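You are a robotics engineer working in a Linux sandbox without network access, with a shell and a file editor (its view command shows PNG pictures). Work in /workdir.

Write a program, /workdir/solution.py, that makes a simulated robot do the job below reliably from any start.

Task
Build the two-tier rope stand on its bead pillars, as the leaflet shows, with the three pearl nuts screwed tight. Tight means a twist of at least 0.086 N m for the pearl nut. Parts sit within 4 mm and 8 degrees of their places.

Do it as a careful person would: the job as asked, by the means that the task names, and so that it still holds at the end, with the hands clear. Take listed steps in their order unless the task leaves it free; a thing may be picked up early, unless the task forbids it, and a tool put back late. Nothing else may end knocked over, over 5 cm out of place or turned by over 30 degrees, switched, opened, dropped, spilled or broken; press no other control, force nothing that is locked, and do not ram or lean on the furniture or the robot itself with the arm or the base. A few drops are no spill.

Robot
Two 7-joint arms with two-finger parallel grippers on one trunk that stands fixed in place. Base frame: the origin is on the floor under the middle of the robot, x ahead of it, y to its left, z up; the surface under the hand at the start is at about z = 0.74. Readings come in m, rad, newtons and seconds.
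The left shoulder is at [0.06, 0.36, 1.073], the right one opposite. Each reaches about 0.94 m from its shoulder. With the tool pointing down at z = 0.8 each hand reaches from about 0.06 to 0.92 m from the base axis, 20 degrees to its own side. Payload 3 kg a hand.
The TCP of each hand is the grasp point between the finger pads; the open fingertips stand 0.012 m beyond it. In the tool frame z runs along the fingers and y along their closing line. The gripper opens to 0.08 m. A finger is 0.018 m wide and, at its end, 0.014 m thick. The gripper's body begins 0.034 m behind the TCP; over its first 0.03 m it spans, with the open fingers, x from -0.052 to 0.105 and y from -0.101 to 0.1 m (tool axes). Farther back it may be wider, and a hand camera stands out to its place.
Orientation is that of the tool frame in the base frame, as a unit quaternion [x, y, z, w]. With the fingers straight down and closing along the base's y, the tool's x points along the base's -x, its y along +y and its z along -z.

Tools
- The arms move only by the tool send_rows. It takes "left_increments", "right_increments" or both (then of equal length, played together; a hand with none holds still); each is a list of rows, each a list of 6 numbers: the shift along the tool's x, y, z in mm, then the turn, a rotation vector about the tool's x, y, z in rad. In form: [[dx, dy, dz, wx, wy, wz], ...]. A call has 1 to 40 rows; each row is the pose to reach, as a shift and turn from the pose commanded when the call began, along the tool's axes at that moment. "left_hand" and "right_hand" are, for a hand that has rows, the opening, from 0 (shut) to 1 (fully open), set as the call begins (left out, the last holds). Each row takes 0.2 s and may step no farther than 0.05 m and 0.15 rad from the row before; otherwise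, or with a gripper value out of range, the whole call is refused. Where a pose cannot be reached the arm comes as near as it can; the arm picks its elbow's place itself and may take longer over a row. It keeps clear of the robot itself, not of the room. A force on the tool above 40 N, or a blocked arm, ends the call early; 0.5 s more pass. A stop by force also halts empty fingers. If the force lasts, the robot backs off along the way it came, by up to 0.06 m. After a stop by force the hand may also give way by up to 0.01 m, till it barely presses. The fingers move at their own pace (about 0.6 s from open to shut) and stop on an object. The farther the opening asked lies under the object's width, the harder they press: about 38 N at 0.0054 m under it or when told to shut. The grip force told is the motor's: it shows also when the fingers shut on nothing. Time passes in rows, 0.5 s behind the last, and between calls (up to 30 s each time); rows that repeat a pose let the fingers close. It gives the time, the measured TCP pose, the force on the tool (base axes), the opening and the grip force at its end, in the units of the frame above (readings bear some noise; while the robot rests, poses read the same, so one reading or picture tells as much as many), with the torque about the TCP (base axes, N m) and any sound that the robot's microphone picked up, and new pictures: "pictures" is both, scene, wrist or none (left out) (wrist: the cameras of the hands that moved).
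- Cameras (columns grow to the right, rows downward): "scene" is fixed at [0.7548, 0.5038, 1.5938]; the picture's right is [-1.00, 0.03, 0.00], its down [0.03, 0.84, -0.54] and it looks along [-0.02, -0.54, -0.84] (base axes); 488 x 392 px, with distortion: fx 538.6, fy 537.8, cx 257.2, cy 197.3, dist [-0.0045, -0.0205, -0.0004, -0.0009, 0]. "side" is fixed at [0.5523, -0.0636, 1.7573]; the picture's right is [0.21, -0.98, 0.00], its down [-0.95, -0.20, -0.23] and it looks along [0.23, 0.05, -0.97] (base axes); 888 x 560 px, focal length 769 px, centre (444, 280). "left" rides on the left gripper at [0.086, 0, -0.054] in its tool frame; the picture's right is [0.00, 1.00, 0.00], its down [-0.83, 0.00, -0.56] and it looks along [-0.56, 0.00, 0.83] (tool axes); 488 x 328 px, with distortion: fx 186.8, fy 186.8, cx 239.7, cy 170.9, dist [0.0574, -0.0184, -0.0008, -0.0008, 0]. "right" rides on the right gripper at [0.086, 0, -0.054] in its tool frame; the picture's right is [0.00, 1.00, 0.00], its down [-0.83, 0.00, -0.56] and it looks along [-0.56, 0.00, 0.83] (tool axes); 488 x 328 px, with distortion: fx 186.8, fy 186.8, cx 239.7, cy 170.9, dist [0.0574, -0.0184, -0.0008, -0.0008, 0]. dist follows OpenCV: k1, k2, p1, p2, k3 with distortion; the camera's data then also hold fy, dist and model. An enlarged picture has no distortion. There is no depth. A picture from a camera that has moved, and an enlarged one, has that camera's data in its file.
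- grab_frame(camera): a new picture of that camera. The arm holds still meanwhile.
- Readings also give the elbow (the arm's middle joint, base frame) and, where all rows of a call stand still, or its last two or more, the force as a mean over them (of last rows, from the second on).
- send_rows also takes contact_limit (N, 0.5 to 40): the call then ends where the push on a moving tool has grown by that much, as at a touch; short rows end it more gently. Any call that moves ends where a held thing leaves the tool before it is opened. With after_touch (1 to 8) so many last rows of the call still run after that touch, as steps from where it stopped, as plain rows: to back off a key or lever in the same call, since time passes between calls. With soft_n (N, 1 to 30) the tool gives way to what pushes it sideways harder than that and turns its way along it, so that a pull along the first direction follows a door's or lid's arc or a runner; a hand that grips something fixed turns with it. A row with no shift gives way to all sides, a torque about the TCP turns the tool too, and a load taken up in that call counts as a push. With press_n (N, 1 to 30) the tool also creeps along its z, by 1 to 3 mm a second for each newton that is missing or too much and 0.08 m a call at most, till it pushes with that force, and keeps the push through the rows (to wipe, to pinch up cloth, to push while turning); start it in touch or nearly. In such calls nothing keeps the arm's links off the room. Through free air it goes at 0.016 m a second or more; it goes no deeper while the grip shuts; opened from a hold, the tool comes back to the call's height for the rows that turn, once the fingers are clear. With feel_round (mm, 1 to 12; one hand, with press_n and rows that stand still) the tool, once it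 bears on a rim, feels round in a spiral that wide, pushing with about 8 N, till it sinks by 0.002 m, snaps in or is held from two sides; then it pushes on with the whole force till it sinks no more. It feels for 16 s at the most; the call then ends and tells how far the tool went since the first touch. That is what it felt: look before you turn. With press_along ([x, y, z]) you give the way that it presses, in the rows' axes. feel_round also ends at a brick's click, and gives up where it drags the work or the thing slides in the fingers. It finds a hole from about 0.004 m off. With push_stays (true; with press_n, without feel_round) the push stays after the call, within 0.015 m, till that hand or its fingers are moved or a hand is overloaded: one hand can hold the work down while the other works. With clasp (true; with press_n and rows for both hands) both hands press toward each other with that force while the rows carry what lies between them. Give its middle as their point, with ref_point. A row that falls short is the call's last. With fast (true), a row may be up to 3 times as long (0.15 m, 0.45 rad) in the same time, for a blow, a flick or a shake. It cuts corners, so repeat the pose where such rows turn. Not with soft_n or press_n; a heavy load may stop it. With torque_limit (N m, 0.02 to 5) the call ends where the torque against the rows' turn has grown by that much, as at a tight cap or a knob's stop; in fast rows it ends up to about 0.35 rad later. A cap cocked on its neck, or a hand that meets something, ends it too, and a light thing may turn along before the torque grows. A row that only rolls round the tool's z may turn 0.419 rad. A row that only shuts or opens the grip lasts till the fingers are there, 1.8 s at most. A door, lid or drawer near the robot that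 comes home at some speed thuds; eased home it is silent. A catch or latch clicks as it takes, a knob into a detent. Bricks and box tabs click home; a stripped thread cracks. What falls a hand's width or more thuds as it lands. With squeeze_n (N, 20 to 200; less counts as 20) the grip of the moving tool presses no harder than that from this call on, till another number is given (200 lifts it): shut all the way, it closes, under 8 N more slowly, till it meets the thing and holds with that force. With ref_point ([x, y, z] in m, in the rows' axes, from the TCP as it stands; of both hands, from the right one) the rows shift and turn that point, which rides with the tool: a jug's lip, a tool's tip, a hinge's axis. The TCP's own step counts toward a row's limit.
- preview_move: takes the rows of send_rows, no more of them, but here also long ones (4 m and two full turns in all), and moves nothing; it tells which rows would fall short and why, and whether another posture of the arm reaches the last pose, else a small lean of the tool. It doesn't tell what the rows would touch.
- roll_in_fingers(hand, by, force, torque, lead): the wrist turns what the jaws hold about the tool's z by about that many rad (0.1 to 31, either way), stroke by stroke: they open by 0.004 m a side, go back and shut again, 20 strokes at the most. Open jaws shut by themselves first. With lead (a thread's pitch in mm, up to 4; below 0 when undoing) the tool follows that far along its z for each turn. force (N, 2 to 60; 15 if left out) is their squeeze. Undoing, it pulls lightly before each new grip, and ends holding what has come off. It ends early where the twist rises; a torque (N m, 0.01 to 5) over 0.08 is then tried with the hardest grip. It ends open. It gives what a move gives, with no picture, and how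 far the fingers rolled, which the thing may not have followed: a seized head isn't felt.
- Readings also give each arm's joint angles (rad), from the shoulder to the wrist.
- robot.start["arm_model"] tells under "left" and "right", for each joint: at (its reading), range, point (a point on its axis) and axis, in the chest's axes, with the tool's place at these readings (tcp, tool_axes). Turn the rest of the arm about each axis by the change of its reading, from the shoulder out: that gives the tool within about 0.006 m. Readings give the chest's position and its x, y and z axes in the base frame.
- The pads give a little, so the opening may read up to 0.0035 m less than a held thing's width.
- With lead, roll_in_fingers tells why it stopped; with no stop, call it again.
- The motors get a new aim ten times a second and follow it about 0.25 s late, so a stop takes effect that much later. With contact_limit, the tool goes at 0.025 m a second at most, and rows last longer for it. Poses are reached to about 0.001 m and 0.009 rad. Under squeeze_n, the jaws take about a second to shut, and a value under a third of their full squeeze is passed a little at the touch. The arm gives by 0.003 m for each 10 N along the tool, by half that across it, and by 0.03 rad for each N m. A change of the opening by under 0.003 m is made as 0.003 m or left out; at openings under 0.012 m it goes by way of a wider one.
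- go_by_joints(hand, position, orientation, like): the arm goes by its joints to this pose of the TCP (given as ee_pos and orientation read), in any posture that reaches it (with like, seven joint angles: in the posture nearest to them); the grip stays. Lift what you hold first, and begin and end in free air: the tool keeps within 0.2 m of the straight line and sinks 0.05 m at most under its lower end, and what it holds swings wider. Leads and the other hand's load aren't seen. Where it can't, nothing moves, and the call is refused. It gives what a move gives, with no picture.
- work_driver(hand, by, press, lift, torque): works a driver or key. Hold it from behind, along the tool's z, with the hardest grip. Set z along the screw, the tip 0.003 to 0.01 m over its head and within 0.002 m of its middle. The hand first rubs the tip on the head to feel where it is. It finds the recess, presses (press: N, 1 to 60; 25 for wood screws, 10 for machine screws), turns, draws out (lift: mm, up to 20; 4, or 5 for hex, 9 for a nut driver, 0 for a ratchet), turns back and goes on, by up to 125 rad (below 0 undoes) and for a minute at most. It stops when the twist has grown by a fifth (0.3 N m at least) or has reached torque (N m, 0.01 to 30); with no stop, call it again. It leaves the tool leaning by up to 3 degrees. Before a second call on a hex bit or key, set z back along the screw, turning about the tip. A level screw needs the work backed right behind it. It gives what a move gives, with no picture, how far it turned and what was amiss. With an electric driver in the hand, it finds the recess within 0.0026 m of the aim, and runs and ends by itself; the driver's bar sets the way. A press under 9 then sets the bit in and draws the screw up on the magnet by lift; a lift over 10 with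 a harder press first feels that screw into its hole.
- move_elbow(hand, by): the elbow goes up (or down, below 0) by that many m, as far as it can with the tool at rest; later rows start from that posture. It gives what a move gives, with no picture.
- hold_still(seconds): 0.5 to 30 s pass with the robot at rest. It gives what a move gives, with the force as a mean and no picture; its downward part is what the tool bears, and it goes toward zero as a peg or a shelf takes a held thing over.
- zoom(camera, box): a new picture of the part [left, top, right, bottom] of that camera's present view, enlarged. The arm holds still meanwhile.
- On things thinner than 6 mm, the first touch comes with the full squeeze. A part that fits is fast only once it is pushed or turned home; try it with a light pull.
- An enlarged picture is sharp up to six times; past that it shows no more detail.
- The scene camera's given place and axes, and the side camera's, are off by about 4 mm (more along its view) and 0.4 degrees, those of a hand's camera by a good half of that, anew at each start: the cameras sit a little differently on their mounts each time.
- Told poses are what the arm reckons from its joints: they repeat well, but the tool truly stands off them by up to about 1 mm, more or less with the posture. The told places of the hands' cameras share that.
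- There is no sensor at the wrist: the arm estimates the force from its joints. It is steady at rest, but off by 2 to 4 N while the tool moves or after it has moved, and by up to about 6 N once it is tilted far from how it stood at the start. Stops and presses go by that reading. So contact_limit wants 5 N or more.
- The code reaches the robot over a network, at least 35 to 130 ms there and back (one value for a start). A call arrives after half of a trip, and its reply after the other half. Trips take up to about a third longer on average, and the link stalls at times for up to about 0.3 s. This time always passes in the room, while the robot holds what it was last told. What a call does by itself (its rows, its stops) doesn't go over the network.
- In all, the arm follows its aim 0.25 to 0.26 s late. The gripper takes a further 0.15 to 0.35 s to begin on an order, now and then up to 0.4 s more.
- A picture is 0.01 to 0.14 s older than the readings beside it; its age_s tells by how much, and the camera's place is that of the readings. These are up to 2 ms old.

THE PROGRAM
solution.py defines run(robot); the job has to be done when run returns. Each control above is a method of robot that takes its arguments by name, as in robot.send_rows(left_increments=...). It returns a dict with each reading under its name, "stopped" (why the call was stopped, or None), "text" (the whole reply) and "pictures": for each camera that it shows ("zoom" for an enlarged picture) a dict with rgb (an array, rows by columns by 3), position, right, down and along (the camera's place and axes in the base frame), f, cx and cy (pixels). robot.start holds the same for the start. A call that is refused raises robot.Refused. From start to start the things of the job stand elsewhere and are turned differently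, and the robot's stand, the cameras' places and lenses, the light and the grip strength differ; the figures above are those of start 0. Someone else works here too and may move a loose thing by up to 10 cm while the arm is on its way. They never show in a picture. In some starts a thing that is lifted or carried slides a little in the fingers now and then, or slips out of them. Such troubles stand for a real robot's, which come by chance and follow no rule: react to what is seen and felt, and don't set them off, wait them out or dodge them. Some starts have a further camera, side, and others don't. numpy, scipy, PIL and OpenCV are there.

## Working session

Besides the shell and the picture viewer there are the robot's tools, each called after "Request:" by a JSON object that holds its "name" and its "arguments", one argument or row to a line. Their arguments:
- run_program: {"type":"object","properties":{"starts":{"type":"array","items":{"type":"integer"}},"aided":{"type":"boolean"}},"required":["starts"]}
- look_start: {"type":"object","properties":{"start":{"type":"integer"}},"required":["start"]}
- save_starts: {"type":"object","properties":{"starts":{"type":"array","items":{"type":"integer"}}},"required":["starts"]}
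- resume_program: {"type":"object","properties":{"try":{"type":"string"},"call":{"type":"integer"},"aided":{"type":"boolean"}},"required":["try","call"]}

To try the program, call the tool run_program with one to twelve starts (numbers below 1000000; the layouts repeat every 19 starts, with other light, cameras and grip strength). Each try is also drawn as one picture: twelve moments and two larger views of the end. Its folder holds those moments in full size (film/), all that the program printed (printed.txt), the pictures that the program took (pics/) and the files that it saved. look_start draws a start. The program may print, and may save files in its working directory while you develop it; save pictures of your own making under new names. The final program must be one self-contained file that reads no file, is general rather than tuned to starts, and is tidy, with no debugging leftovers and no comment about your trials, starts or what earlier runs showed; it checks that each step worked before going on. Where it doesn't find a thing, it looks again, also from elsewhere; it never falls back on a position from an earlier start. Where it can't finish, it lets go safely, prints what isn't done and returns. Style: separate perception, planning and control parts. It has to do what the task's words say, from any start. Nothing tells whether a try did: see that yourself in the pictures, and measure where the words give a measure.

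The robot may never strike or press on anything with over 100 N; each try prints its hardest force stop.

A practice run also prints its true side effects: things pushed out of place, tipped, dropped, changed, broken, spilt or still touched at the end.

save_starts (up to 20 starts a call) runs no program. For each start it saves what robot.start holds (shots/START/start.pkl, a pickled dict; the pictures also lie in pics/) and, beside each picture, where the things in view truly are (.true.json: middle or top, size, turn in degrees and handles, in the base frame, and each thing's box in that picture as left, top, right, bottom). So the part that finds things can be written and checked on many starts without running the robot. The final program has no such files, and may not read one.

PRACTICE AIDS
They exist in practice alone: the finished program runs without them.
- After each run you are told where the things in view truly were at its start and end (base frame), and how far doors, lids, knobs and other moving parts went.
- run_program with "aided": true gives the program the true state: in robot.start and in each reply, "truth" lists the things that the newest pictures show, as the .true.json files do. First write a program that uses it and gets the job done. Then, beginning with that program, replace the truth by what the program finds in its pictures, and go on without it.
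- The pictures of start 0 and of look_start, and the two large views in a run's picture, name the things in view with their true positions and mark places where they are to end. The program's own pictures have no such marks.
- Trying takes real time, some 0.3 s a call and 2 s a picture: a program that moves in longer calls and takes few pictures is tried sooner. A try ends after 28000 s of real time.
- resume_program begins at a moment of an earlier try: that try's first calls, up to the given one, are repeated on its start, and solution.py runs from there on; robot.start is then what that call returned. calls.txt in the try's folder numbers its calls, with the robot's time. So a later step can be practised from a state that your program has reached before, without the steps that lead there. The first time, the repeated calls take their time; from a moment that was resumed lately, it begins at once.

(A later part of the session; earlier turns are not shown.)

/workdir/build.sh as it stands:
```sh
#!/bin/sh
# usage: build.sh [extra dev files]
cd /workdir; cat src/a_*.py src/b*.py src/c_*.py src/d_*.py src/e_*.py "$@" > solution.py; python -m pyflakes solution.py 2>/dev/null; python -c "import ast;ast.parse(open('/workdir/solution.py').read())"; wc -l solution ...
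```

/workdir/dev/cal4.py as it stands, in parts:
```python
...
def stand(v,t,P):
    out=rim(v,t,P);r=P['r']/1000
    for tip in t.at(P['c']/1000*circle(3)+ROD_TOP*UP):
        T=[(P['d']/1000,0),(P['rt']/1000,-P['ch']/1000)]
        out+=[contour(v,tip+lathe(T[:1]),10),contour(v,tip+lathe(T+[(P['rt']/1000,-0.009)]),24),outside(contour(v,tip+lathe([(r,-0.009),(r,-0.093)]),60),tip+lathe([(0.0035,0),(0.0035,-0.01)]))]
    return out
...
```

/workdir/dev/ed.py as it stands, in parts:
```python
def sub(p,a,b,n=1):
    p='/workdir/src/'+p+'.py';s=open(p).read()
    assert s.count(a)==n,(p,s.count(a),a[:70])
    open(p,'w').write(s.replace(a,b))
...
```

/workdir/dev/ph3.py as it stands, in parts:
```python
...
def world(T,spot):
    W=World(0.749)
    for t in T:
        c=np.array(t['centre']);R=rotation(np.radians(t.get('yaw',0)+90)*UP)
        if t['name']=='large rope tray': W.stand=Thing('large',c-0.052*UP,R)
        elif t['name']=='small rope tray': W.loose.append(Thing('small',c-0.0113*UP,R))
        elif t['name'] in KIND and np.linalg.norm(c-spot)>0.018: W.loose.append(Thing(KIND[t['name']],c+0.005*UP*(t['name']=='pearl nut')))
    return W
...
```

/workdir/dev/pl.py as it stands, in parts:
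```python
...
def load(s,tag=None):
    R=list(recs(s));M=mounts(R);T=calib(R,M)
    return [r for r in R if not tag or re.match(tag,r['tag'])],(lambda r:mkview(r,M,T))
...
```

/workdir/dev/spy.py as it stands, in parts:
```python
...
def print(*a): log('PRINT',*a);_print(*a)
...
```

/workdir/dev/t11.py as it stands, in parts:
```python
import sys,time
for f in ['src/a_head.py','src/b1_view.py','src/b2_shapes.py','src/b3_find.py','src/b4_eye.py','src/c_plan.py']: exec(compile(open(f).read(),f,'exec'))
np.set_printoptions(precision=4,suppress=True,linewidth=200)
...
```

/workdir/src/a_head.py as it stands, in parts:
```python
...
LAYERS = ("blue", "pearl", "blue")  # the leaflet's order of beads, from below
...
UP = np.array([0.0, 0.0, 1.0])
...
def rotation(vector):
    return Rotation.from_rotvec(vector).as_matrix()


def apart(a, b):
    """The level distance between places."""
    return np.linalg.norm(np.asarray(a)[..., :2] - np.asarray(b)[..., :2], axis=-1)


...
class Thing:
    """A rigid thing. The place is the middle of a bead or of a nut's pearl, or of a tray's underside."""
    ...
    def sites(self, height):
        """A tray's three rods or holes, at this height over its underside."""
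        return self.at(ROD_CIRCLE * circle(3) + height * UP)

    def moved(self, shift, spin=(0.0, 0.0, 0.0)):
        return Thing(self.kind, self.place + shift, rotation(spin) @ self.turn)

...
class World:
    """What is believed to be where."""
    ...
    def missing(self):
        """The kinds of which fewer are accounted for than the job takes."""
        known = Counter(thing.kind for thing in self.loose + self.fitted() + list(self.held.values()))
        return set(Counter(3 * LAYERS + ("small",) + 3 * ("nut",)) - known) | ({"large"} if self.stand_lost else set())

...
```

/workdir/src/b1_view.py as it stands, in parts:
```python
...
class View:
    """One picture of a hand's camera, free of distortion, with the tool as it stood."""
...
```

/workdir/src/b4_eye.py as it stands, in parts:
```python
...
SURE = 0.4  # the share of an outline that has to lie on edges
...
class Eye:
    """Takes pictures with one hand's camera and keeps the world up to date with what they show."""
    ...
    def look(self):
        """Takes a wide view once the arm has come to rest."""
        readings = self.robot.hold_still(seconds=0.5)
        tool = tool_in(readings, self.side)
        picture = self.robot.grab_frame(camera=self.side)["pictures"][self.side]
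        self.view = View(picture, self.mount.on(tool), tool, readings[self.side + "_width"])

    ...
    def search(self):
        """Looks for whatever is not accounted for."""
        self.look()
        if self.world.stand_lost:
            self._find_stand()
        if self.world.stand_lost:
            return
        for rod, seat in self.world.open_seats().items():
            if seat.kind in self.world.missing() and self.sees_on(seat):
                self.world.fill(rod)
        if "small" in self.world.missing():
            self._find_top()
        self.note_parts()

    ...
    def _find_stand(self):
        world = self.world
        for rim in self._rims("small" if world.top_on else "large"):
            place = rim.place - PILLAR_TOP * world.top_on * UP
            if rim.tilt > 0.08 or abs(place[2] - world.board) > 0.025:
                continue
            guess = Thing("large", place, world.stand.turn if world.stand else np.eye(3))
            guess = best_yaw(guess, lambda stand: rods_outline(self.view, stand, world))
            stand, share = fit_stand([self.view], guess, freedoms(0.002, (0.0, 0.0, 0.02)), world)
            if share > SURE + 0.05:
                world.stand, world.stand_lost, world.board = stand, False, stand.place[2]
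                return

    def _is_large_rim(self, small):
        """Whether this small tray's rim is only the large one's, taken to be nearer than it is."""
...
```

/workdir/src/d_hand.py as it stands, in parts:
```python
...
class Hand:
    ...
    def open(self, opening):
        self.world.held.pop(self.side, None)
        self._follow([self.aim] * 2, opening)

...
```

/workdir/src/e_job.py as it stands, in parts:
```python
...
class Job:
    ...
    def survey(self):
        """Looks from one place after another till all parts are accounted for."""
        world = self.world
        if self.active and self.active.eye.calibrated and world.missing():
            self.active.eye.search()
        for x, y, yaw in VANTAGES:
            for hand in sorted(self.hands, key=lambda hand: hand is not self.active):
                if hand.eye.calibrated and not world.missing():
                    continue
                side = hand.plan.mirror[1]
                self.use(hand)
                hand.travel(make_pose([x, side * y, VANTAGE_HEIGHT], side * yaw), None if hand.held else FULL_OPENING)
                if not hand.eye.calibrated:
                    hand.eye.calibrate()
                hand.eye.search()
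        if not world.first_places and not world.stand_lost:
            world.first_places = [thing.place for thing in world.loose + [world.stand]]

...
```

```bash
cd /workdir && cat src/b1_view.py src/b2_shapes.py src/b3_find.py; ls dev; cat dev/t12.py | head -40; cat dev/ed.py
```

```text
# ======================================================================================
# Perception: pictures, and fitting outlines to their edges
# ======================================================================================

def sample(image, pixels):
    """The image between its pixels; `pixels` is rows x columns x 2."""
    return cv2.remap(image, pixels.astype(np.float32), None, cv2.INTER_LINEAR, borderMode=cv2.BORDER_REPLICATE)


def gradient(image):
    return (cv2.Sobel(image, -1, 1, 0) + 1j * cv2.Sobel(image, -1, 0, 1)) / 8


def crests(strength, angle):
    """Where an edge is stronger than to either side of it."""
    here = np.dstack(np.meshgrid(np.arange(strength.shape[1]), np.arange(strength.shape[0])))
    across = np.dstack([np.cos(angle), np.sin(angle)])
    return (strength >= sample(strength, here + across)) & (strength >= sample(strength, here - across))


class View:
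    """One picture of a hand's camera, free of distortion, with the tool as it stood."""

    def __init__(self, picture, camera, tool, opening):
        self.camera, self.tool, self.opening = camera, tool, opening
        self.focal = np.array([picture["f"], picture.get("fy", picture["f"])])
        self.centre = np.array([picture["cx"], picture["cy"]])
        self.rgb = np.asarray(picture["rgb"], np.float32)
        self.size = np.array(self.rgb.shape[1::-1])
        self.usable = np.ones(self.rgb.shape[:2], np.uint8)
        if picture.get("dist") is not None:
            matrix = np.r_[np.c_[np.diag(self.focal), self.centre], [UP]]
            source = cv2.initUndistortRectifyMap(
                matrix, np.asarray(picture["dist"], float), None, matrix, tuple(self.size.tolist()), cv2.CV_32FC2)[0]
            self.rgb = sample(self.rgb, source)
            self.usable &= ((source > 0) & (source < self.size - 1)).all(2)
        self.usable[:3] = self.usable[-3:] = self.usable[:, :3] = self.usable[:, -3:] = 0
        self.free = self.usable.copy()  # less the fingers
        for box in finger_boxes(opening):
            corners = self.project(tool.at(np.array(np.meshgrid(*box.T)).reshape(3, -1).T))
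            cv2.fillConvexPoly(self.free, cv2.convexHull(corners.astype(np.int32)), 0)
        self._blurred = {}

    def project(self, points):
        local = (points - self.camera.place) @ self.camera.turn
        return self.centre + self.focal * local[..., :2] / np.maximum(local[..., 2:], 0.005)

    def on_level(self, pixels, level):
        """Where the rays through these pixels meet a level; far off if they don't."""
        rays = np.c_[(pixels - self.centre) / self.focal, np.ones(len(pixels))] @ self.camera.turn.T
        return self.camera.place + rays * (level - self.camera.place[2]) / np.minimum(rays[:, 2:], -1e-3)

    def off_ray(self, place, points):
        """How far these points lie from the line of sight through a place."""
        return np.linalg.norm(np.cross(points - place, unit(place - self.camera.place)), axis=-1)

    def look_up(self, image, pixels):
        """The nearest pixels' values; the border stands for all beyond it."""
        index = np.clip(np.rint(pixels).astype(int), 0, self.size - 1)
        return image[index[..., 1], index[..., 0]]

    def sees(self, points, blockers=()):
        """Whether points are in the picture and behind neither the fingers nor these balls."""
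        seen = self.look_up(self.free, self.project(points)) > 0
        blockers = np.reshape(blockers, (-1, 4))
        sight, to_ball = points - self.camera.place, blockers[:, :3] - self.camera.place
        length, ahead = np.linalg.norm(sight, axis=1, keepdims=True), unit(sight) @ to_ball.T
        nearest = np.clip(ahead, 0, length)
        return seen & ((to_ball ** 2).sum(1) - nearest * (2 * ahead - nearest) > blockers[:, 3] ** 2).all(1)

    @cached_property
    def tone(self):
        """Logarithmic colour, in which a shadow changes neither contrast nor hue."""
        return np.log(cv2.GaussianBlur(self.rgb, (0, 0), 1.0) + 12)

    @cached_property
    def hue(self):
        return self.tone - self.tone.mean(2, keepdims=True)

    @cached_property
    def blueness(self):
        return self.tone[..., 2] - self.tone[..., 0]

    @cached_property
    def edges(self):
        """Thin edges as complex numbers up to 1: of any colour (angles doubled), and around blue."""
        doubled = (gradient(self.tone) ** 2).sum(2)
        strength = np.sqrt(np.abs(doubled)).astype(np.float32)
        faint = max(2.5 * np.percentile(strength, 30), 0.012)
        any_colour = crests(strength, np.angle(doubled) / 2) * doubled / (strength ** 2 + faint ** 2)
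        outward = -gradient(cv2.GaussianBlur(self.blueness, (0, 0), 0.8))
        strength = np.abs(outward).astype(np.float32)
        around_blue = crests(strength, np.angle(outward)) * outward * strength / (strength ** 2 + 0.04 ** 2)
        return np.dstack([any_colour, around_blue]).astype(np.complex64)

    def soft_edges(self, blur):
        """The edges, widened to about so many pixels."""
        blur = 2 ** (np.round(2 * np.log2(np.clip(blur, 1, 16))) / 2)
        if blur not in self._blurred:
            soft = cv2.GaussianBlur(self.edges.view(np.float32), (0, 0), blur) * np.float32(2.4 * blur)
            soft = soft.view(np.complex64)
            self._blurred[blur] = soft / np.maximum(np.abs(soft), 1) * self.usable[..., None]
        return self._blurred[blur]


@dataclass
class Outline:
    """Points of a thing where a view should show an edge, with the edge's outward direction there."""
    view: View
    points: np.ndarray
    normals: np.ndarray  # in the picture, as complex numbers
    blue: np.ndarray  # where the inside is known to be the bluer side

    def __add__(self, other):
        return Outline(self.view, np.r_[self.points, other.points], np.r_[self.normals, other.normals],
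                       np.r_[self.blue, other.blue])

    def only(self, kept):
        return Outline(self.view, self.points[kept], self.normals[kept], self.blue[kept])

    def visible(self, blockers=()):
        return self.only(self.view.sees(self.points, blockers))

    @cached_property
    def pixels(self):
        return self.view.project(self.points)

    def motion(self, pivot, freedom):
        """How the pixels move with each of the freedoms, given as rows of a shift and a spin."""
        moves = freedom[:, None, :3] + np.cross(freedom[:, None, 3:], self.points - pivot)
        return (self.view.project(self.points + 0.01 * moves) - self.pixels) / 0.01

    def match(self, pixels, blur):
        """How well each of these pixels lies on an edge of the right direction, up to 1."""
        found = self.view.look_up(self.view.soft_edges(blur), pixels)
        return np.where(self.blue, found[..., 1] / self.normals, found[..., 0] / self.normals ** 2).real

    def offsets(self, reach):
        """How far outside each point the clearest near edge lies, in pixels, and how clear it is."""
        steps = np.arange(-reach - 2, reach + 2.1, 0.5)
        spots = self.normals[:, None, None] * (steps + 1j * np.arange(-2, 3)[:, None])
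        spots = self.pixels[:, None, None] + np.stack([spots.real, spots.imag], -1)
        profile = sample(self.view.rgb, spots.reshape(len(spots), -1, 2)).reshape(*spots.shape[:3], 3).mean(1)
        slope = (profile[:, 4:] - profile[:, :-4]) / (profile.mean(1, keepdims=True) + 12)
        strength = np.linalg.norm(slope, axis=2) * ~(self.blue[:, None] & (slope[..., 2] > slope[..., 0]))
        before, here, after = strength[:, :-2], strength[:, 1:-1], strength[:, 2:]
        steps = steps[3:-3]
        merit = here * (here >= np.maximum(before, after)) * np.exp(-(steps / reach) ** 2)
        best = np.arange(len(merit)), merit.argmax(1)
        between = 0.25 * (after - before)[best] / np.maximum((2 * here - before - after)[best], 1e-6)
        return steps[best[1]] + np.clip(between, -0.25, 0.25), merit[best] ** 2 / (merit[best] ** 2 + 0.06 ** 2)


def freedoms(shift, spin=0.0, axes=np.eye(3)):
    """How far a thing may be off along and about these axes, as rows of a shift and a spin."""
    spread = np.r_[np.broadcast_to(shift, 3), np.broadcast_to(spin, 3)]
    return (spread[:, None] * np.kron(np.eye(2), axes.T))[spread > 0]


def fit(guess, freedom, outlines_of):
    """Moves a thing within its freedoms till its outlines lie on edges. Gives it and the share that do."""
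    random = np.random.default_rng(0)
    count = len(freedom)

    def state(change):
        thing = guess.moved(*np.split(change @ freedom, 2))
        outlines = [outline for outline in outlines_of(thing) if len(outline.points) >= 6]
        return thing, outlines, [outline.motion(thing.place, freedom) for outline in outlines]

    # A shrinking random search finds the right edges among all others.
    change, spread = np.zeros(count), np.eye(count)
    for _ in range(7):
        _, outlines, motions = state(change)
        if not outlines:
            return guess, 0.0
        draws = random.multivariate_normal(np.zeros(count), spread, 700)
        merit = -0.004 * ((change + draws) ** 2).sum(1)
        for outline, motion in zip(outlines, motions):
            moves = np.tensordot(draws, motion, 1)
            merit += outline.match(outline.pixels + moves, 0.3 * moves.std()).mean(1) / len(outlines)
        best = draws[np.argsort(merit)[-14:]]
        change = change + best.mean(0)
        spread = np.atleast_2d(np.cov(best.T)) + 0.04 * spread

    # Weighted least squares then settles it between the pixels.
    for reach in (4, 3, 2, 2):
        _, outlines, motions = state(change)
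        stiffness, pull = np.eye(count), -change
        for outline, motion in zip(outlines, motions):
            offset, clear = outline.offsets(reach)
            across = motion[..., 0] * outline.normals.real + motion[..., 1] * outline.normals.imag
            weight = 40 / len(offset) * clear / (1 + (2.5 * offset / reach) ** 2)
            stiffness += across * weight @ across.T
            pull += across * weight @ offset
        change = change + np.linalg.solve(stiffness, pull)
    thing, outlines, _ = state(change)
    shares = [max(outline.match(outline.pixels, 1.4).mean(), 0.01) for outline in outlines]
    return thing, np.exp(np.mean(np.log(shares))) if shares else 0.0


# ======================================================================================
# Perception: what the parts look like
# ======================================================================================

def lathe(profile):
    """Points on the round body with these (radius, height) rings."""
    return np.concatenate([radius * circle(72) + height * UP for radius, height in profile])


BEAD_SHAPE = lathe((np.sqrt(BEAD_RADIUS ** 2 * (1 - s ** 2) + BEAD_FACE ** 2 * s ** 2), s * BEAD_HEIGHT / 2)
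                   for s in np.linspace(-1, 1, 15))
BALL_SHAPE = lathe((BALL_RADIUS * np.cos(a), BALL_RADIUS * np.sin(a)) for a in np.linspace(-1.5, 1.5, 25))
COLLAR_SHAPE = lathe([(COLLAR_RADIUS, -BALL_HEIGHT), (COLLAR_RADIUS, COLLAR_HEIGHT - BALL_HEIGHT)])
TOP_SHAPE = lathe((RIM_RADIUS["small"] + 0.005, height) for height in (-0.002, RIM_HEIGHT["small"] + 0.004))
TIP_RINGS = [(0.002, 0.0), (ROD_RADIUS, -0.0016)]
BEAD_HOLE_RINGS = [(0.0049, BEAD_HEIGHT / 2), (0.0037, BEAD_HEIGHT / 2 - 0.0012)]
TRAY_HOLE_RINGS = [(0.00505, 0.0), (0.0041, -0.0011)]

# Edges of one fingertip in the tool frame, y counted from the pad.
PAD_EDGES = 0.001 * np.array([
    [(8.46, 1.00, 9.52), (8.46, 13.00, 9.52)],
    [(8.46, 9.56, 7.42), (8.46, 9.58, -4.88)],
    [(8.46, 14.31, 7.42), (8.46, 14.42, -4.88)],
    [(7.46, 8.45, -5.73), (-8.54, 9.19, -5.03)],
    [(-9.54, 8.50, -5.45), (-9.54, 1.50, -5.35)],
])


def joined(outlines):
    return reduce(Outline.__add__, outlines)


def contour(view, cloud, count):
    """The outline of the convex body around these points."""
    pixels = view.project(cloud)
    loop = cv2.convexHull(pixels.astype(np.float32), returnPoints=False)[:, 0]
    loop = np.r_[loop, loop[0]]
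    sides = np.diff(pixels[loop] @ [1, 1j])
    way = np.r_[0, np.cumsum(np.abs(sides))]
    marks = (np.arange(count) + 0.5) / count * way[-1]
    points = np.stack([np.interp(marks, way, cloud[loop, k]) for k in range(3)], 1)
    along = sides[np.searchsorted(way, marks) - 1]
    return Outline(view, points, -1j * along / np.abs(along), np.zeros(count, bool))


def line_edge(view, points, tangents, blue=False):
    along = (view.project(points + 1e-4 * tangents) - view.project(points)) @ [1, 1j] + 1e-12
    return Outline(view, points, -1j * along / np.abs(along), np.full(len(points), blue))


def outside(outline, cloud):
    """The part of an outline that is not in front of or behind the convex body around these points."""
    hull = cv2.convexHull(outline.view.project(cloud).astype(np.float32))
    return outline.only([cv2.pointPolygonTest(hull, pixel, False) < 0 for pixel in outline.pixels.tolist()])


def bead_outline(view, bead):
    """The bead's contour and, if one is turned to the camera, a face with its hole."""
    outline = contour(view, bead.at(BEAD_SHAPE), 72)
    facing = unit(view.camera.place - bead.place) @ bead.axis
    if abs(facing) > 0.35:
        for ring in [(BEAD_FACE, BEAD_HEIGHT / 2)] + BEAD_HOLE_RINGS:
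            outline += contour(view, bead.at(np.sign(facing) * lathe([ring])), 16)
    return outline


def nut_outline(view, nut):
    ball, collar = nut.at(BALL_SHAPE), nut.at(COLLAR_SHAPE)
    return outside(contour(view, ball, 72), collar) + outside(contour(view, collar, 72), ball)


def part_outline(view, part):
    return nut_outline(view, part) if part.kind == "nut" else bead_outline(view, part)


def rim_outline(view, tray):
    """Both sides of the blue rope."""
    middle = tray.at(RIM_RADIUS[tray.kind] * circle(72) + RIM_HEIGHT[tray.kind] * UP)
    tangents = np.cross(tray.axis, unit(middle - middle.mean(0)))
    aside = ROPE_RADIUS * unit(np.cross(tangents, middle - view.camera.place))
    return line_edge(view, middle + aside, tangents, True) + line_edge(view, middle - aside, -tangents, True)


def rod_outline(view, stand, rod, bare):
    """The top of a rod, over this length."""
    tip = stand.sites(ROD_TOP)[rod]
    stud = tip + lathe(TIP_RINGS + [(ROD_RADIUS, -STUD_LENGTH)])
    outline = contour(view, tip + lathe(TIP_RINGS[:1]), 10) + contour(view, stud, 24)
    if bare > STUD_LENGTH:
        shaft = tip + lathe([(ROD_RADIUS, -STUD_LENGTH), (ROD_RADIUS, -bare)])
        outline += outside(contour(view, shaft, 8 + int(bare / 0.002)), stud)
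    return outline


def holes_outline(view, tray):
    return joined(contour(view, site + lathe([ring]) @ tray.turn.T, 16)
                  for site in tray.sites(FLOOR["small"]) for ring in TRAY_HOLE_RINGS)


def pads_outline(view, tool):
    outlines = []
    for side in (1, -1):
        for ends in PAD_EDGES:
            ends = tool.at((ends + [0, view.opening / 2, 0]) * [1, side, 1])
            outlines.append(line_edge(view, np.linspace(*ends, 12), unit(ends[1] - ends[0])))
    outline = joined(outlines)
    return outline.only(view.look_up(view.usable, outline.pixels) > 0)


# ======================================================================================
# Perception: finding and measuring the parts
# ======================================================================================

BLUE = 0.25  # log(blue / red) above which a colour counts as blue
RING = circle(48)[:, :2]
SIGHT = 0.42  # beyond this distance a hand's camera shows too little of a bead


def locate_camera(views):
    """The camera's true place in the tool frame, from close views of both fingertips, and the fit's share."""
    tool = views[0].tool
    tool, share = fit(tool, freedoms(0.003, 0.004), lambda t: [pads_outline(view, t) for view in views])
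    return views[0].camera.within(tool), share


def is_blue(view, place):
    """Whether much of a bead's disc here is blue; its flat face may glare white."""
    inside = place + np.concatenate([radius * circle(12) for radius in (0.007, 0.0108, 0.0125)]) @ view.camera.turn.T
    return (view.look_up(view.blueness, view.project(inside)) > BLUE).mean() > 0.4


def round_spots(view, world, blockers=()):
    """Places over the board or a tray where something of a bead's size and roundness shows, the clearest first."""
    pixels = np.mgrid[4:view.size[0] - 4:1.5, 4:view.size[1] - 4:1.5].reshape(2, -1).T
    places = []
    for level in {world.board} | {middle[2] for middle, _ in world.floors()}:
        over = view.on_level(pixels, level + BEAD_RADIUS)
        places.append(over[world.level_under(over) == level])
    places = np.concatenate(places)
    places = places[(np.linalg.norm(places - view.camera.place, axis=1) < SIGHT) & (places[:, 0] > TABLE_EDGE)]
    places = places[view.sees(places, blockers)]
    sight = unit(places - view.camera.place)
    aside = unit(np.cross(sight, view.camera.turn[:, 1]))
    around = circle(20)[:, :2] @ np.stack([aside, np.cross(sight, aside)], 1)
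    merit = np.zeros(len(places))
    for radius in (BEAD_RADIUS, BALL_RADIUS + 0.0005):
        ring = view.project(places[:, None] + radius * around)
        normals = 1j * (np.roll(ring, 1, 1) - np.roll(ring, -1, 1)) @ [1, 1j]
        normals /= np.abs(normals)
        found = view.look_up(view.soft_edges(1.4) * view.free[..., None], ring)
        for match in (found[..., 0] / normals ** 2, found[..., 1] / normals):
            merit = np.maximum(merit, match.real.mean(1))
    spots = []
    while merit.max(initial=0) > 0.42:
        best = merit.argmax()
        hues = [view.look_up(view.hue, view.project(places[best] + radius * around[best])) for radius in (0.007, 0.021)]
        if np.linalg.norm(np.subtract(*np.median(hues, 1))) > 0.04:  # a shadow has the hue of what is around it
            spots.append(places[best])
        merit[view.off_ray(places[best], places) < 0.02] = 0
    return spots


def best_fit(fits):
    """The first of these fits, unless a later and freer one is clearly better."""
    return reduce(lambda best, other: other if other[1] > best[1] + 0.07 else best, fits)


def fit_part(view, guess, freedom, blockers=()):
    """Like `fit` for a bead or nut; the share counts less if little of it is in view."""
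    part, share = fit(guess, freedom, lambda moved: [part_outline(view, moved).visible(blockers)])
    shown = len(part_outline(view, part).visible(blockers).points)
    return part, share * min(shown / 50, 1.0) * (is_blue(view, part.place) == (part.kind == "blue"))


def lying_guesses(kind, spot):
    """The ways in which a part may lie at a round spot: a bead at any tilt, a nut with its pearl or collar there."""
    axes, offsets = circle(12), (0.0, 0.018)
    if kind != "nut":
        axes, offsets = unit(np.r_[axes[:6], circle(10) + 0.65 * UP, circle(6) + 1.8 * UP]), (0.0,)
    for axis, offset in product(axes, offsets):
        across = unit(np.cross(UP, axis))
        yield Thing(kind, spot + offset * axis, np.c_[np.cross(across, axis), across, axis])


def recognise(view, spot, blockers=()):
    """The bead or nut, standing or lying, that a close view shows near this spot, or None."""
    sight = unit(spot - view.camera.place)
    slide = np.r_[0.008 * sight, 0, 0, 0]
    kinds = ["blue"] if is_blue(view, spot) else ["pearl", "nut"]

    def fitted(guess):
        spin = 0.0 if guess.stands else (0.25, 0.04 if guess.kind == "nut" else 0.25, 0.0)
        return fit_part(view, guess, np.r_[freedoms(0.0025, spin, guess.turn), [slide]], blockers)

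    def best_of(guesses):
        return max(map(fitted, guesses), key=lambda found: found[1])

    found = best_of(Thing(kind, spot + sight / sight[2] * (STANDING[kind] - BEAD_RADIUS)) for kind in kinds)
    if found[1] < 0.75:
        found = best_fit([found, best_of(guess for kind in kinds for guess in lying_guesses(kind, spot))])
    part, share = found
    if part.kind != "nut" and part.axis[2] < 0:
        part = part.flipped()
    return part if share > 0.56 else None


def blue_rings(view, count=3):
    """The clearest ellipses of thin blue in a view, each as the matrix of its cone of rays."""
    random = np.random.default_rng(0)
    blue = (view.blueness > BLUE).astype(np.uint8) & view.free
    depth = cv2.distanceTransform(blue, cv2.DIST_L2, 5)
    ridge = np.argwhere((depth > 0) & (depth > cv2.dilate(depth, np.ones((5, 5))) - 0.5))[:, ::-1].astype(np.float32)
    for _ in range(count):
        if len(ridge) < 60:
            return
        best, best_merit = None, 0.3
        for _ in range(4000):
            near = ridge[np.linalg.norm(ridge - random.choice(ridge), axis=1) < random.uniform(80, 400)]
            middle, axes, angle = cv2.fitEllipse(near[random.integers(len(near), size=5)])
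            if not (np.isfinite([*middle, *axes, angle]).all() and 30 < min(axes) <= max(axes) < 600):
                continue
            shape = rotation(np.radians(angle) * UP)[:2, :2] * axes / 2
            on, within, beyond = view.look_up(blue, middle + np.multiply.outer([1, 0.8, 1.2], RING @ shape.T)).mean(1)
            if on - within - beyond > best_merit:
                best, best_merit = (np.array(middle), shape), on - within - beyond
        if best is None:
            return
        to_circle = np.linalg.solve(best[1], np.c_[np.diag(view.focal), view.centre - best[0]])
        yield to_circle.T @ to_circle - np.outer(UP, UP)
        ridge = ridge[np.abs(np.linalg.norm(np.linalg.solve(best[1], (ridge - best[0]).T), axis=0) - 1) > 0.12]


def trays_behind(view, cone, kind):
    """The two poses of a tray whose rim would give this cone of rays."""
    (low, mid, high), axes = np.linalg.eigh(cone)
    for sign in (1, -1):
        normal = unit(axes @ [np.sqrt(mid - low), 0, sign * np.sqrt(high - mid)])
        middle = np.linalg.solve(cone, normal)
        middle *= RIM_RADIUS[kind] * mid / np.sqrt(-low * high) / (normal @ middle)
        if middle[2] > 0:
            normal = -normal
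        axis = view.camera.turn @ normal
        turn = Rotation.align_vectors([axis], [UP])[0].as_matrix()
        yield Thing(kind, view.camera.at(middle * np.sign(middle[2])) - RIM_HEIGHT[kind] * axis, turn)


def fit_rim(view, guess, freedom, blockers=()):
    """Like `fit` for a tray's rim; the share is 0 unless a good part of it is in view."""
    tray, share = fit(guess, freedom, lambda moved: [rim_outline(view, moved).visible(blockers)])
    return tray, share * (len(rim_outline(view, tray).visible(blockers).points) >= 40)


def best_yaw(tray, outline_of):
    """The tray, turned about its axis to where its rods or holes fit best."""
    def merit(turned):
        outline = outline_of(turned)
        return outline.match(outline.pixels, 1.4).sum()
    return max((tray.moved(0.0, angle * tray.axis) for angle in np.arange(-THIRD / 2, THIRD / 2, 0.025)), key=merit)


def rods_outline(view, stand, world, blockers=()):
    """What shows of the rods, or of the nuts on them, if the stand is here."""
    outlines = []
    for rod in range(3):
        bare = STUD_LENGTH if world.top_on else ROD_TOP - FLOOR["large"] - world.beads_on[rod] * BEAD_HEIGHT
        if rod in world.nut_turn:
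            outlines.append(nut_outline(view, world.nut_seat(rod).within(world.stand).on(stand)))
        else:
            outlines.append(rod_outline(view, stand, rod, bare))
    return joined(outlines).visible(blockers)


def fit_stand(views, guess, freedom, world, blockers=()):
    """The stand from its rods and from the uppermost rim, which only the first view is to show."""
    def outlines_of(stand):
        upper = Thing("small", stand.at(PILLAR_TOP * UP)) if world.top_on else stand
        rim = rim_outline(views[0], upper).visible(blockers)
        return [rim] + [rods_outline(view, stand, world, blockers) for view in views]
    return fit(guess, freedom, outlines_of)


def fit_top(view, close, guess, freedom, blockers=()):
    """The small tray from its rim and, in the close view, its holes; two of them have to show."""
    tray, share = fit(guess, freedom, lambda moved: [
        rim_outline(view, moved).visible(blockers), holes_outline(close, moved).visible(blockers)])
    return tray, share * (close.sees(tray.sites(FLOOR["small"]), blockers).sum() >= 2)
brief.sh
cal1.py
cal2.py
cal3.py
cal4.py
collect.py
cov.py
cov2.py
cov3.py
cov4.py
data.py
drift.py
e1.py
e10.py
e2.py
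e3.py
e4.py
e5.py
e6.py
e7.py
e8.py
e9.py
ed.py
flip.py
g1.py
inj.py
inj2.py
lib0.py
lint.py
m1.py
mont.py
n0.py
n1.py
n2.py
n3.py
nips.py
nutyaw.py
ph.py
ph2.py
ph3.py
ph4.py
pl.py
res.py
spy.py
t1.py
t10.py
t11.py
t12.py
t2.py
t3.py
t4.py
t5.py
t6.py
t7.py
t8.py
t9.py
tile.py
unw.py
import sys,time,pickle,glob,re,os
for f in ['src/a_head.py','src/b1_view.py','src/b2_shapes.py','src/b3_find.py']: exec(compile(open(f).read(),f,'exec'))
KIND={'pillar bead':'blue','pillar pearl':'pearl','pearl nut':'nut','large rope tray':'large','small rope tray':'small'}
def collect():
    out=[]
    for d in sorted(glob.glob('runs/02[5-7]_*')+glob.glob('runs/031_*')):
        want={int(m[1]):np.array(m[2].split(),float) for m in re.finditer(r'~ (\d+) recognise \[([^\]]*)\]',open(d+'/log.txt').read())}
        seen={}
        with open(d+'/rec.pkl','rb') as f:
            while True:
                try: r=pickle.load(f)
                except EOFError: break
                if r['n'] not in want or not r['truth']: continue
                spot=want[r['n']];T=[t for t in r['truth'] if t['name'] in KIND]
                c=[t for t in T if KIND[t['name']] in('blue','pearl','nut')]
                t=min(c,key=lambda t:np.linalg.norm(t['centre']-spot)) if c else None
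                near=t and np.linalg.norm(t['centre']-spot)<0.016
                cls='none' if not near else 'nut' if KIND[t['name']]=='nut' else 'lie' if 5<t['tilt']<175 else 'stand'
                if cls=='none' and c and np.linalg.norm(t['centre']-spot)<0.03: continue
                key=(cls,tuple(np.round(np.array(t['centre'] if near else spot)/0.01)));seen[key]=seen.get(key,0)+1
                if seen[key]>(3 if cls=='lie' else 1): continue
                bl=[balls(np.array(o['centre']),0.0159) for o in c if o is not t or not near]
                for o in T:
                    if KIND[o['name']]=='large':
                        W=World(0.749,Thing('large',np.array(o['centre'])-0.052*UP,rotation(np.radians(o['yaw']+90)*UP)),False);bl.append(W.obstacles())
                out.append(dict(d=d,r={k:r[k] for k in('n','pic','png','camera','tool','opening')},spot=spot,t=t if near else None,cls=cls,bl=np.concatenate(bl+[np.zeros((0,4))])))
    return out
if not os.path.exists('tmp/lie.pkl'):
    D=collect();rng=np.random.default_rng(0)
    D=[x for x in D if x['cls']=='lie' or rng.random()<{'stand':0.2,'none':0.3,'nut':0.3}[x['cls']]]
    pickle.dump(D,open('tmp/lie.pkl','wb'))
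D=pickle.load(open('tmp/lie.pkl','rb'))
def view_of(r):
    p=dict(r['pic']);p['rgb']=cv2.imdecode(r['png'],1)
    return View(p,Thing('camera',*r['camera']),Thing('tool',*r['tool']),r['opening'])
if __name__=='__main__':
    print(Counter(x['cls'] for x in D))
    if len(sys.argv)>2: exec(open(sys.argv[2]).read())
    for cls in sys.argv[1].split(','):
        R=[];t0=time.time()
def sub(p,a,b,n=1):
    p='/workdir/src/'+p+'.py';s=open(p).read()
    assert s.count(a)==n,(p,s.count(a),a[:70])
    open(p,'w').write(s.replace(a,b))
def between(p,a,b,new):
    p='/workdir/src/'+p+'.py';s=open(p).read()
    assert s.count(a)==1,(p,s.count(a),a);i=s.index(a);j=s.index(b,i) if b else len(s)
    open(p,'w').write(s[:i]+new+s[j:])
```

```bash
cd /workdir && python3 - <<'E'
import sys;sys.path.insert(0,'dev')
from ed import *
sub('b4_eye','''        """Looks for whatever is not accounted for."""
        self.look()
        if self.world.stand_lost:
            self._find_stand()
''','''        """Looks whether the stand has been pushed, and for whatever is not accounted for."""
        self.look()
        self._find_stand()
''')
sub('b4_eye','''            if share > SURE + 0.05:
                world.stand, world.stand_lost, world.board = stand, False, stand.place[2]
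                return
''','''            if share > SURE + 0.05:
                if world.stand_lost or apart(stand.sites(0), world.stand.sites(0)).max() > 0.004:
                    world.stand, world.stand_lost, world.board = stand, False, stand.place[2]
                return
''')
sub('e_job','''        if self.active and self.active.eye.calibrated and world.missing():
''','''        if self.active and self.active.eye.calibrated:
''')
E
cat > dev/t13.py <<'E'
import sys,time,pickle,glob,re,os
for f in ['src/a_head.py','src/b1_view.py','src/b2_shapes.py','src/b3_find.py','src/b4_eye.py']: exec(compile(open(f).read(),f,'exec'))
KIND={'pillar bead':'blue','pillar pearl':'pearl','pearl nut':'nut','large rope tray':'large','small rope tray':'small'}
def view_of(r):
    p=dict(r['pic']);p['rgb']=cv2.imdecode(r['png'],1)
    return View(p,Thing('camera',*r['camera']),Thing('tool',*r['tool']),r['opening'])
def one(d):
    out=[];rng=np.random.default_rng(0)
    with open(d+'/rec.pkl','rb') as f:
        while True:
            try: r=pickle.load(f)
            except EOFError: break
            if r['pic'].get('dist') is None or not r['truth'] or r['tool'][0][2]<0.865 or rng.random()>float(sys.argv[2]): continue
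            T=[t for t in r['truth'] if t['name'] in KIND];L=[t for t in T if KIND[t['name']]=='large']
            if not L: continue
            true=Thing('large',np.array(L[0]['centre'])-0.052*UP,rotation(np.radians(L[0]['yaw']+90)*UP))
            W=World(0.749,true,True)
            for t in T:
                k=KIND[t['name']];c=np.array(t['centre']);dd=apart(c,true.sites(0))
                if k in LAYERS and dd.min()<0.004 and c[2]<0.83: W.beads_on[dd.argmin()]=max(W.beads_on[dd.argmin()],int(round((c[2]-0.772)/0.026))+1)
                elif k=='small' and apart(c,true.place)<0.005 and c[2]<0.851: W.top_on=True
                elif k=='nut' and dd.min()<0.004 and 0.855<c[2]<0.869: W.nut_turn[int(dd.argmin())]=(0.867-c[2])*2000*np.pi
                elif k!='small' and k!='large': W.loose.append(Thing(k,c+(0.005*UP if k=='nut' else 0)))
            if W.top_on: W.beads_on=[3,3,3]
            W.stand=true.moved(np.r_[rng.normal(0,0.008,2),0],rng.normal(0,0.1)*UP)
            e=Eye.__new__(Eye);e.world=W;e.side='left';e.view=view_of(r);t0=time.time()
            try: e._find_stand()
            except Exception as x: print(d,r['n'],repr(x));continue
            err=np.nan if W.stand_lost else 1000*apart(W.stand.sites(0),true.sites(0)).max()
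            out.append((d,r['n'],err,1000*(W.stand.place[2]-true.place[2]),W.top_on,len(W.nut_turn),sum(W.beads_on),apart(r['tool'][0],true.place),r['tool'][0][2],r['opening'],time.time()-t0))
    return out
if __name__=='__main__':
    from multiprocessing import Pool
    R=sum(Pool(os.cpu_count()).map(one,sorted(glob.glob(sys.argv[1])),1),[])
    pickle.dump(R,open('tmp/t13.pkl','wb'))
    for top in (False,True):
      for near in (True,False):
        X=[r for r in R if r[4]==top and (r[7]<0.09)==near];E=np.array([r[2] for r in X]);F=E[np.isfinite(E)]
        if len(F): print('top',top,'near',near,len(X),'found',len(F),'err pct',np.percentile(F,[50,90,99,100]).round(1),'dz max',max(abs(r[3]) for r in X),'t',np.mean([r[-1] for r in X]).round(1))
    for r in R:
        if r[2]>3.5: print(r)
E
nproc; time python3 dev/t13.py 'runs/032_*' 0.6
```

```text
2
top False near True 160 found 152 err pct [0.8 1.3 1.8 1.9] dz max 1.5138034541541945 t 0.9
top False near False 67 found 56 err pct [ 1.2  2.8 23.6 36.5] dz max 5.02623334423502 t 0.8
('runs/032_start160', 357, np.float64(36.51817693024965), np.float64(-0.7040151843306086), False, 0, 5, np.float64(0.303099670075703), np.float64(0.9351), 0.0558, 0.9718492031097412)
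('runs/032_start161', 435, np.float64(7.056934829375425), np.float64(-5.02623334423502), False, 0, 7, np.float64(0.1538336764170967), np.float64(0.935), 0.0559, 0.9832146167755127)
('runs/032_start162', 476, np.float64(12.573086794912156), np.float64(0.07696603716023098), False, 0, 7, np.float64(0.19601278019557808), np.float64(0.9348), 0.0557, 0.7750155925750732)
('runs/032_start163', 455, np.float64(3.985827612418978), np.float64(-1.8452723855871822), False, 0, 7, np.float64(0.32622397214183996), np.float64(0.9351), 0.0559, 0.7376999855041504)
('runs/032_start166', 457, np.float64(13.050413436259221), np.float64(-0.5351126563233333), False, 0, 6, np.float64(0.20894755322807687), np.float64(0.935), 0.0239, 0.577117919921875)
real	1m46.804s
user	3m17.729s
sys	0m2.794s
```

```bash
cd /workdir && python3 - <<'E'
import sys;sys.path.insert(0,'dev')
from ed import *
sub('b4_eye','''        """Looks whether the stand has been pushed, and for whatever is not accounted for."""
        self.look()
        self._find_stand()
''','''        """Looks for whatever is not accounted for and, from over the stand, whether that has been pushed."""
        self.look()
        if self.world.stand_lost or apart(self.view.tool.place, self.world.stand.place) < 0.12:
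            self._find_stand()
''')
E
sed -i 's/(r\[7\]<0.09)/(r[7]<0.12)/' dev/t13.py; ls -d runs/02[4-7]_* | wc -l; time python3 dev/t13.py 'runs/02[5-7]_*' 0.5
```

```text
42
top False near True 401 found 356 err pct [0.8 1.5 2.  2.5] dz max 1.5435209145042705 t 0.9
top False near False 274 found 176 err pct [1.1 1.8 3.1 3.3] dz max 2.14034977145372 t 0.6
top True near True 214 found 194 err pct [1.1 1.7 2.6 2.9] dz max 1.7387335789085245 t 0.8
top True near False 72 found 41 err pct [1.3 2.1 3.1 3.1] dz max 1.3112553289787998 t 0.6
real	6m28.865s
user	12m25.696s
sys	0m9.922s
```

```bash
cd /workdir && mkdir -p old/src_033 && cp src/* old/src_033/ && sed -i "s/^PDROP=.*;FR/PDROP={'blue':0.12,'pearl':0.2,'small':0.6,'nut':0.6};FR/" dev/inj.py && head -4 dev/inj.py && ./build.sh dev/spy.py dev/inj.py
```

```text
# ---- dev only: emulated slips ----
RNG=np.random.default_rng()
PDROP={'blue':0.12,'pearl':0.2,'small':0.6,'nut':0.6};FR={'blue':(0.4,1),'pearl':(0.4,1),'small':(0.1,1),'nut':(0.4,1)}
1979 solution.py
```

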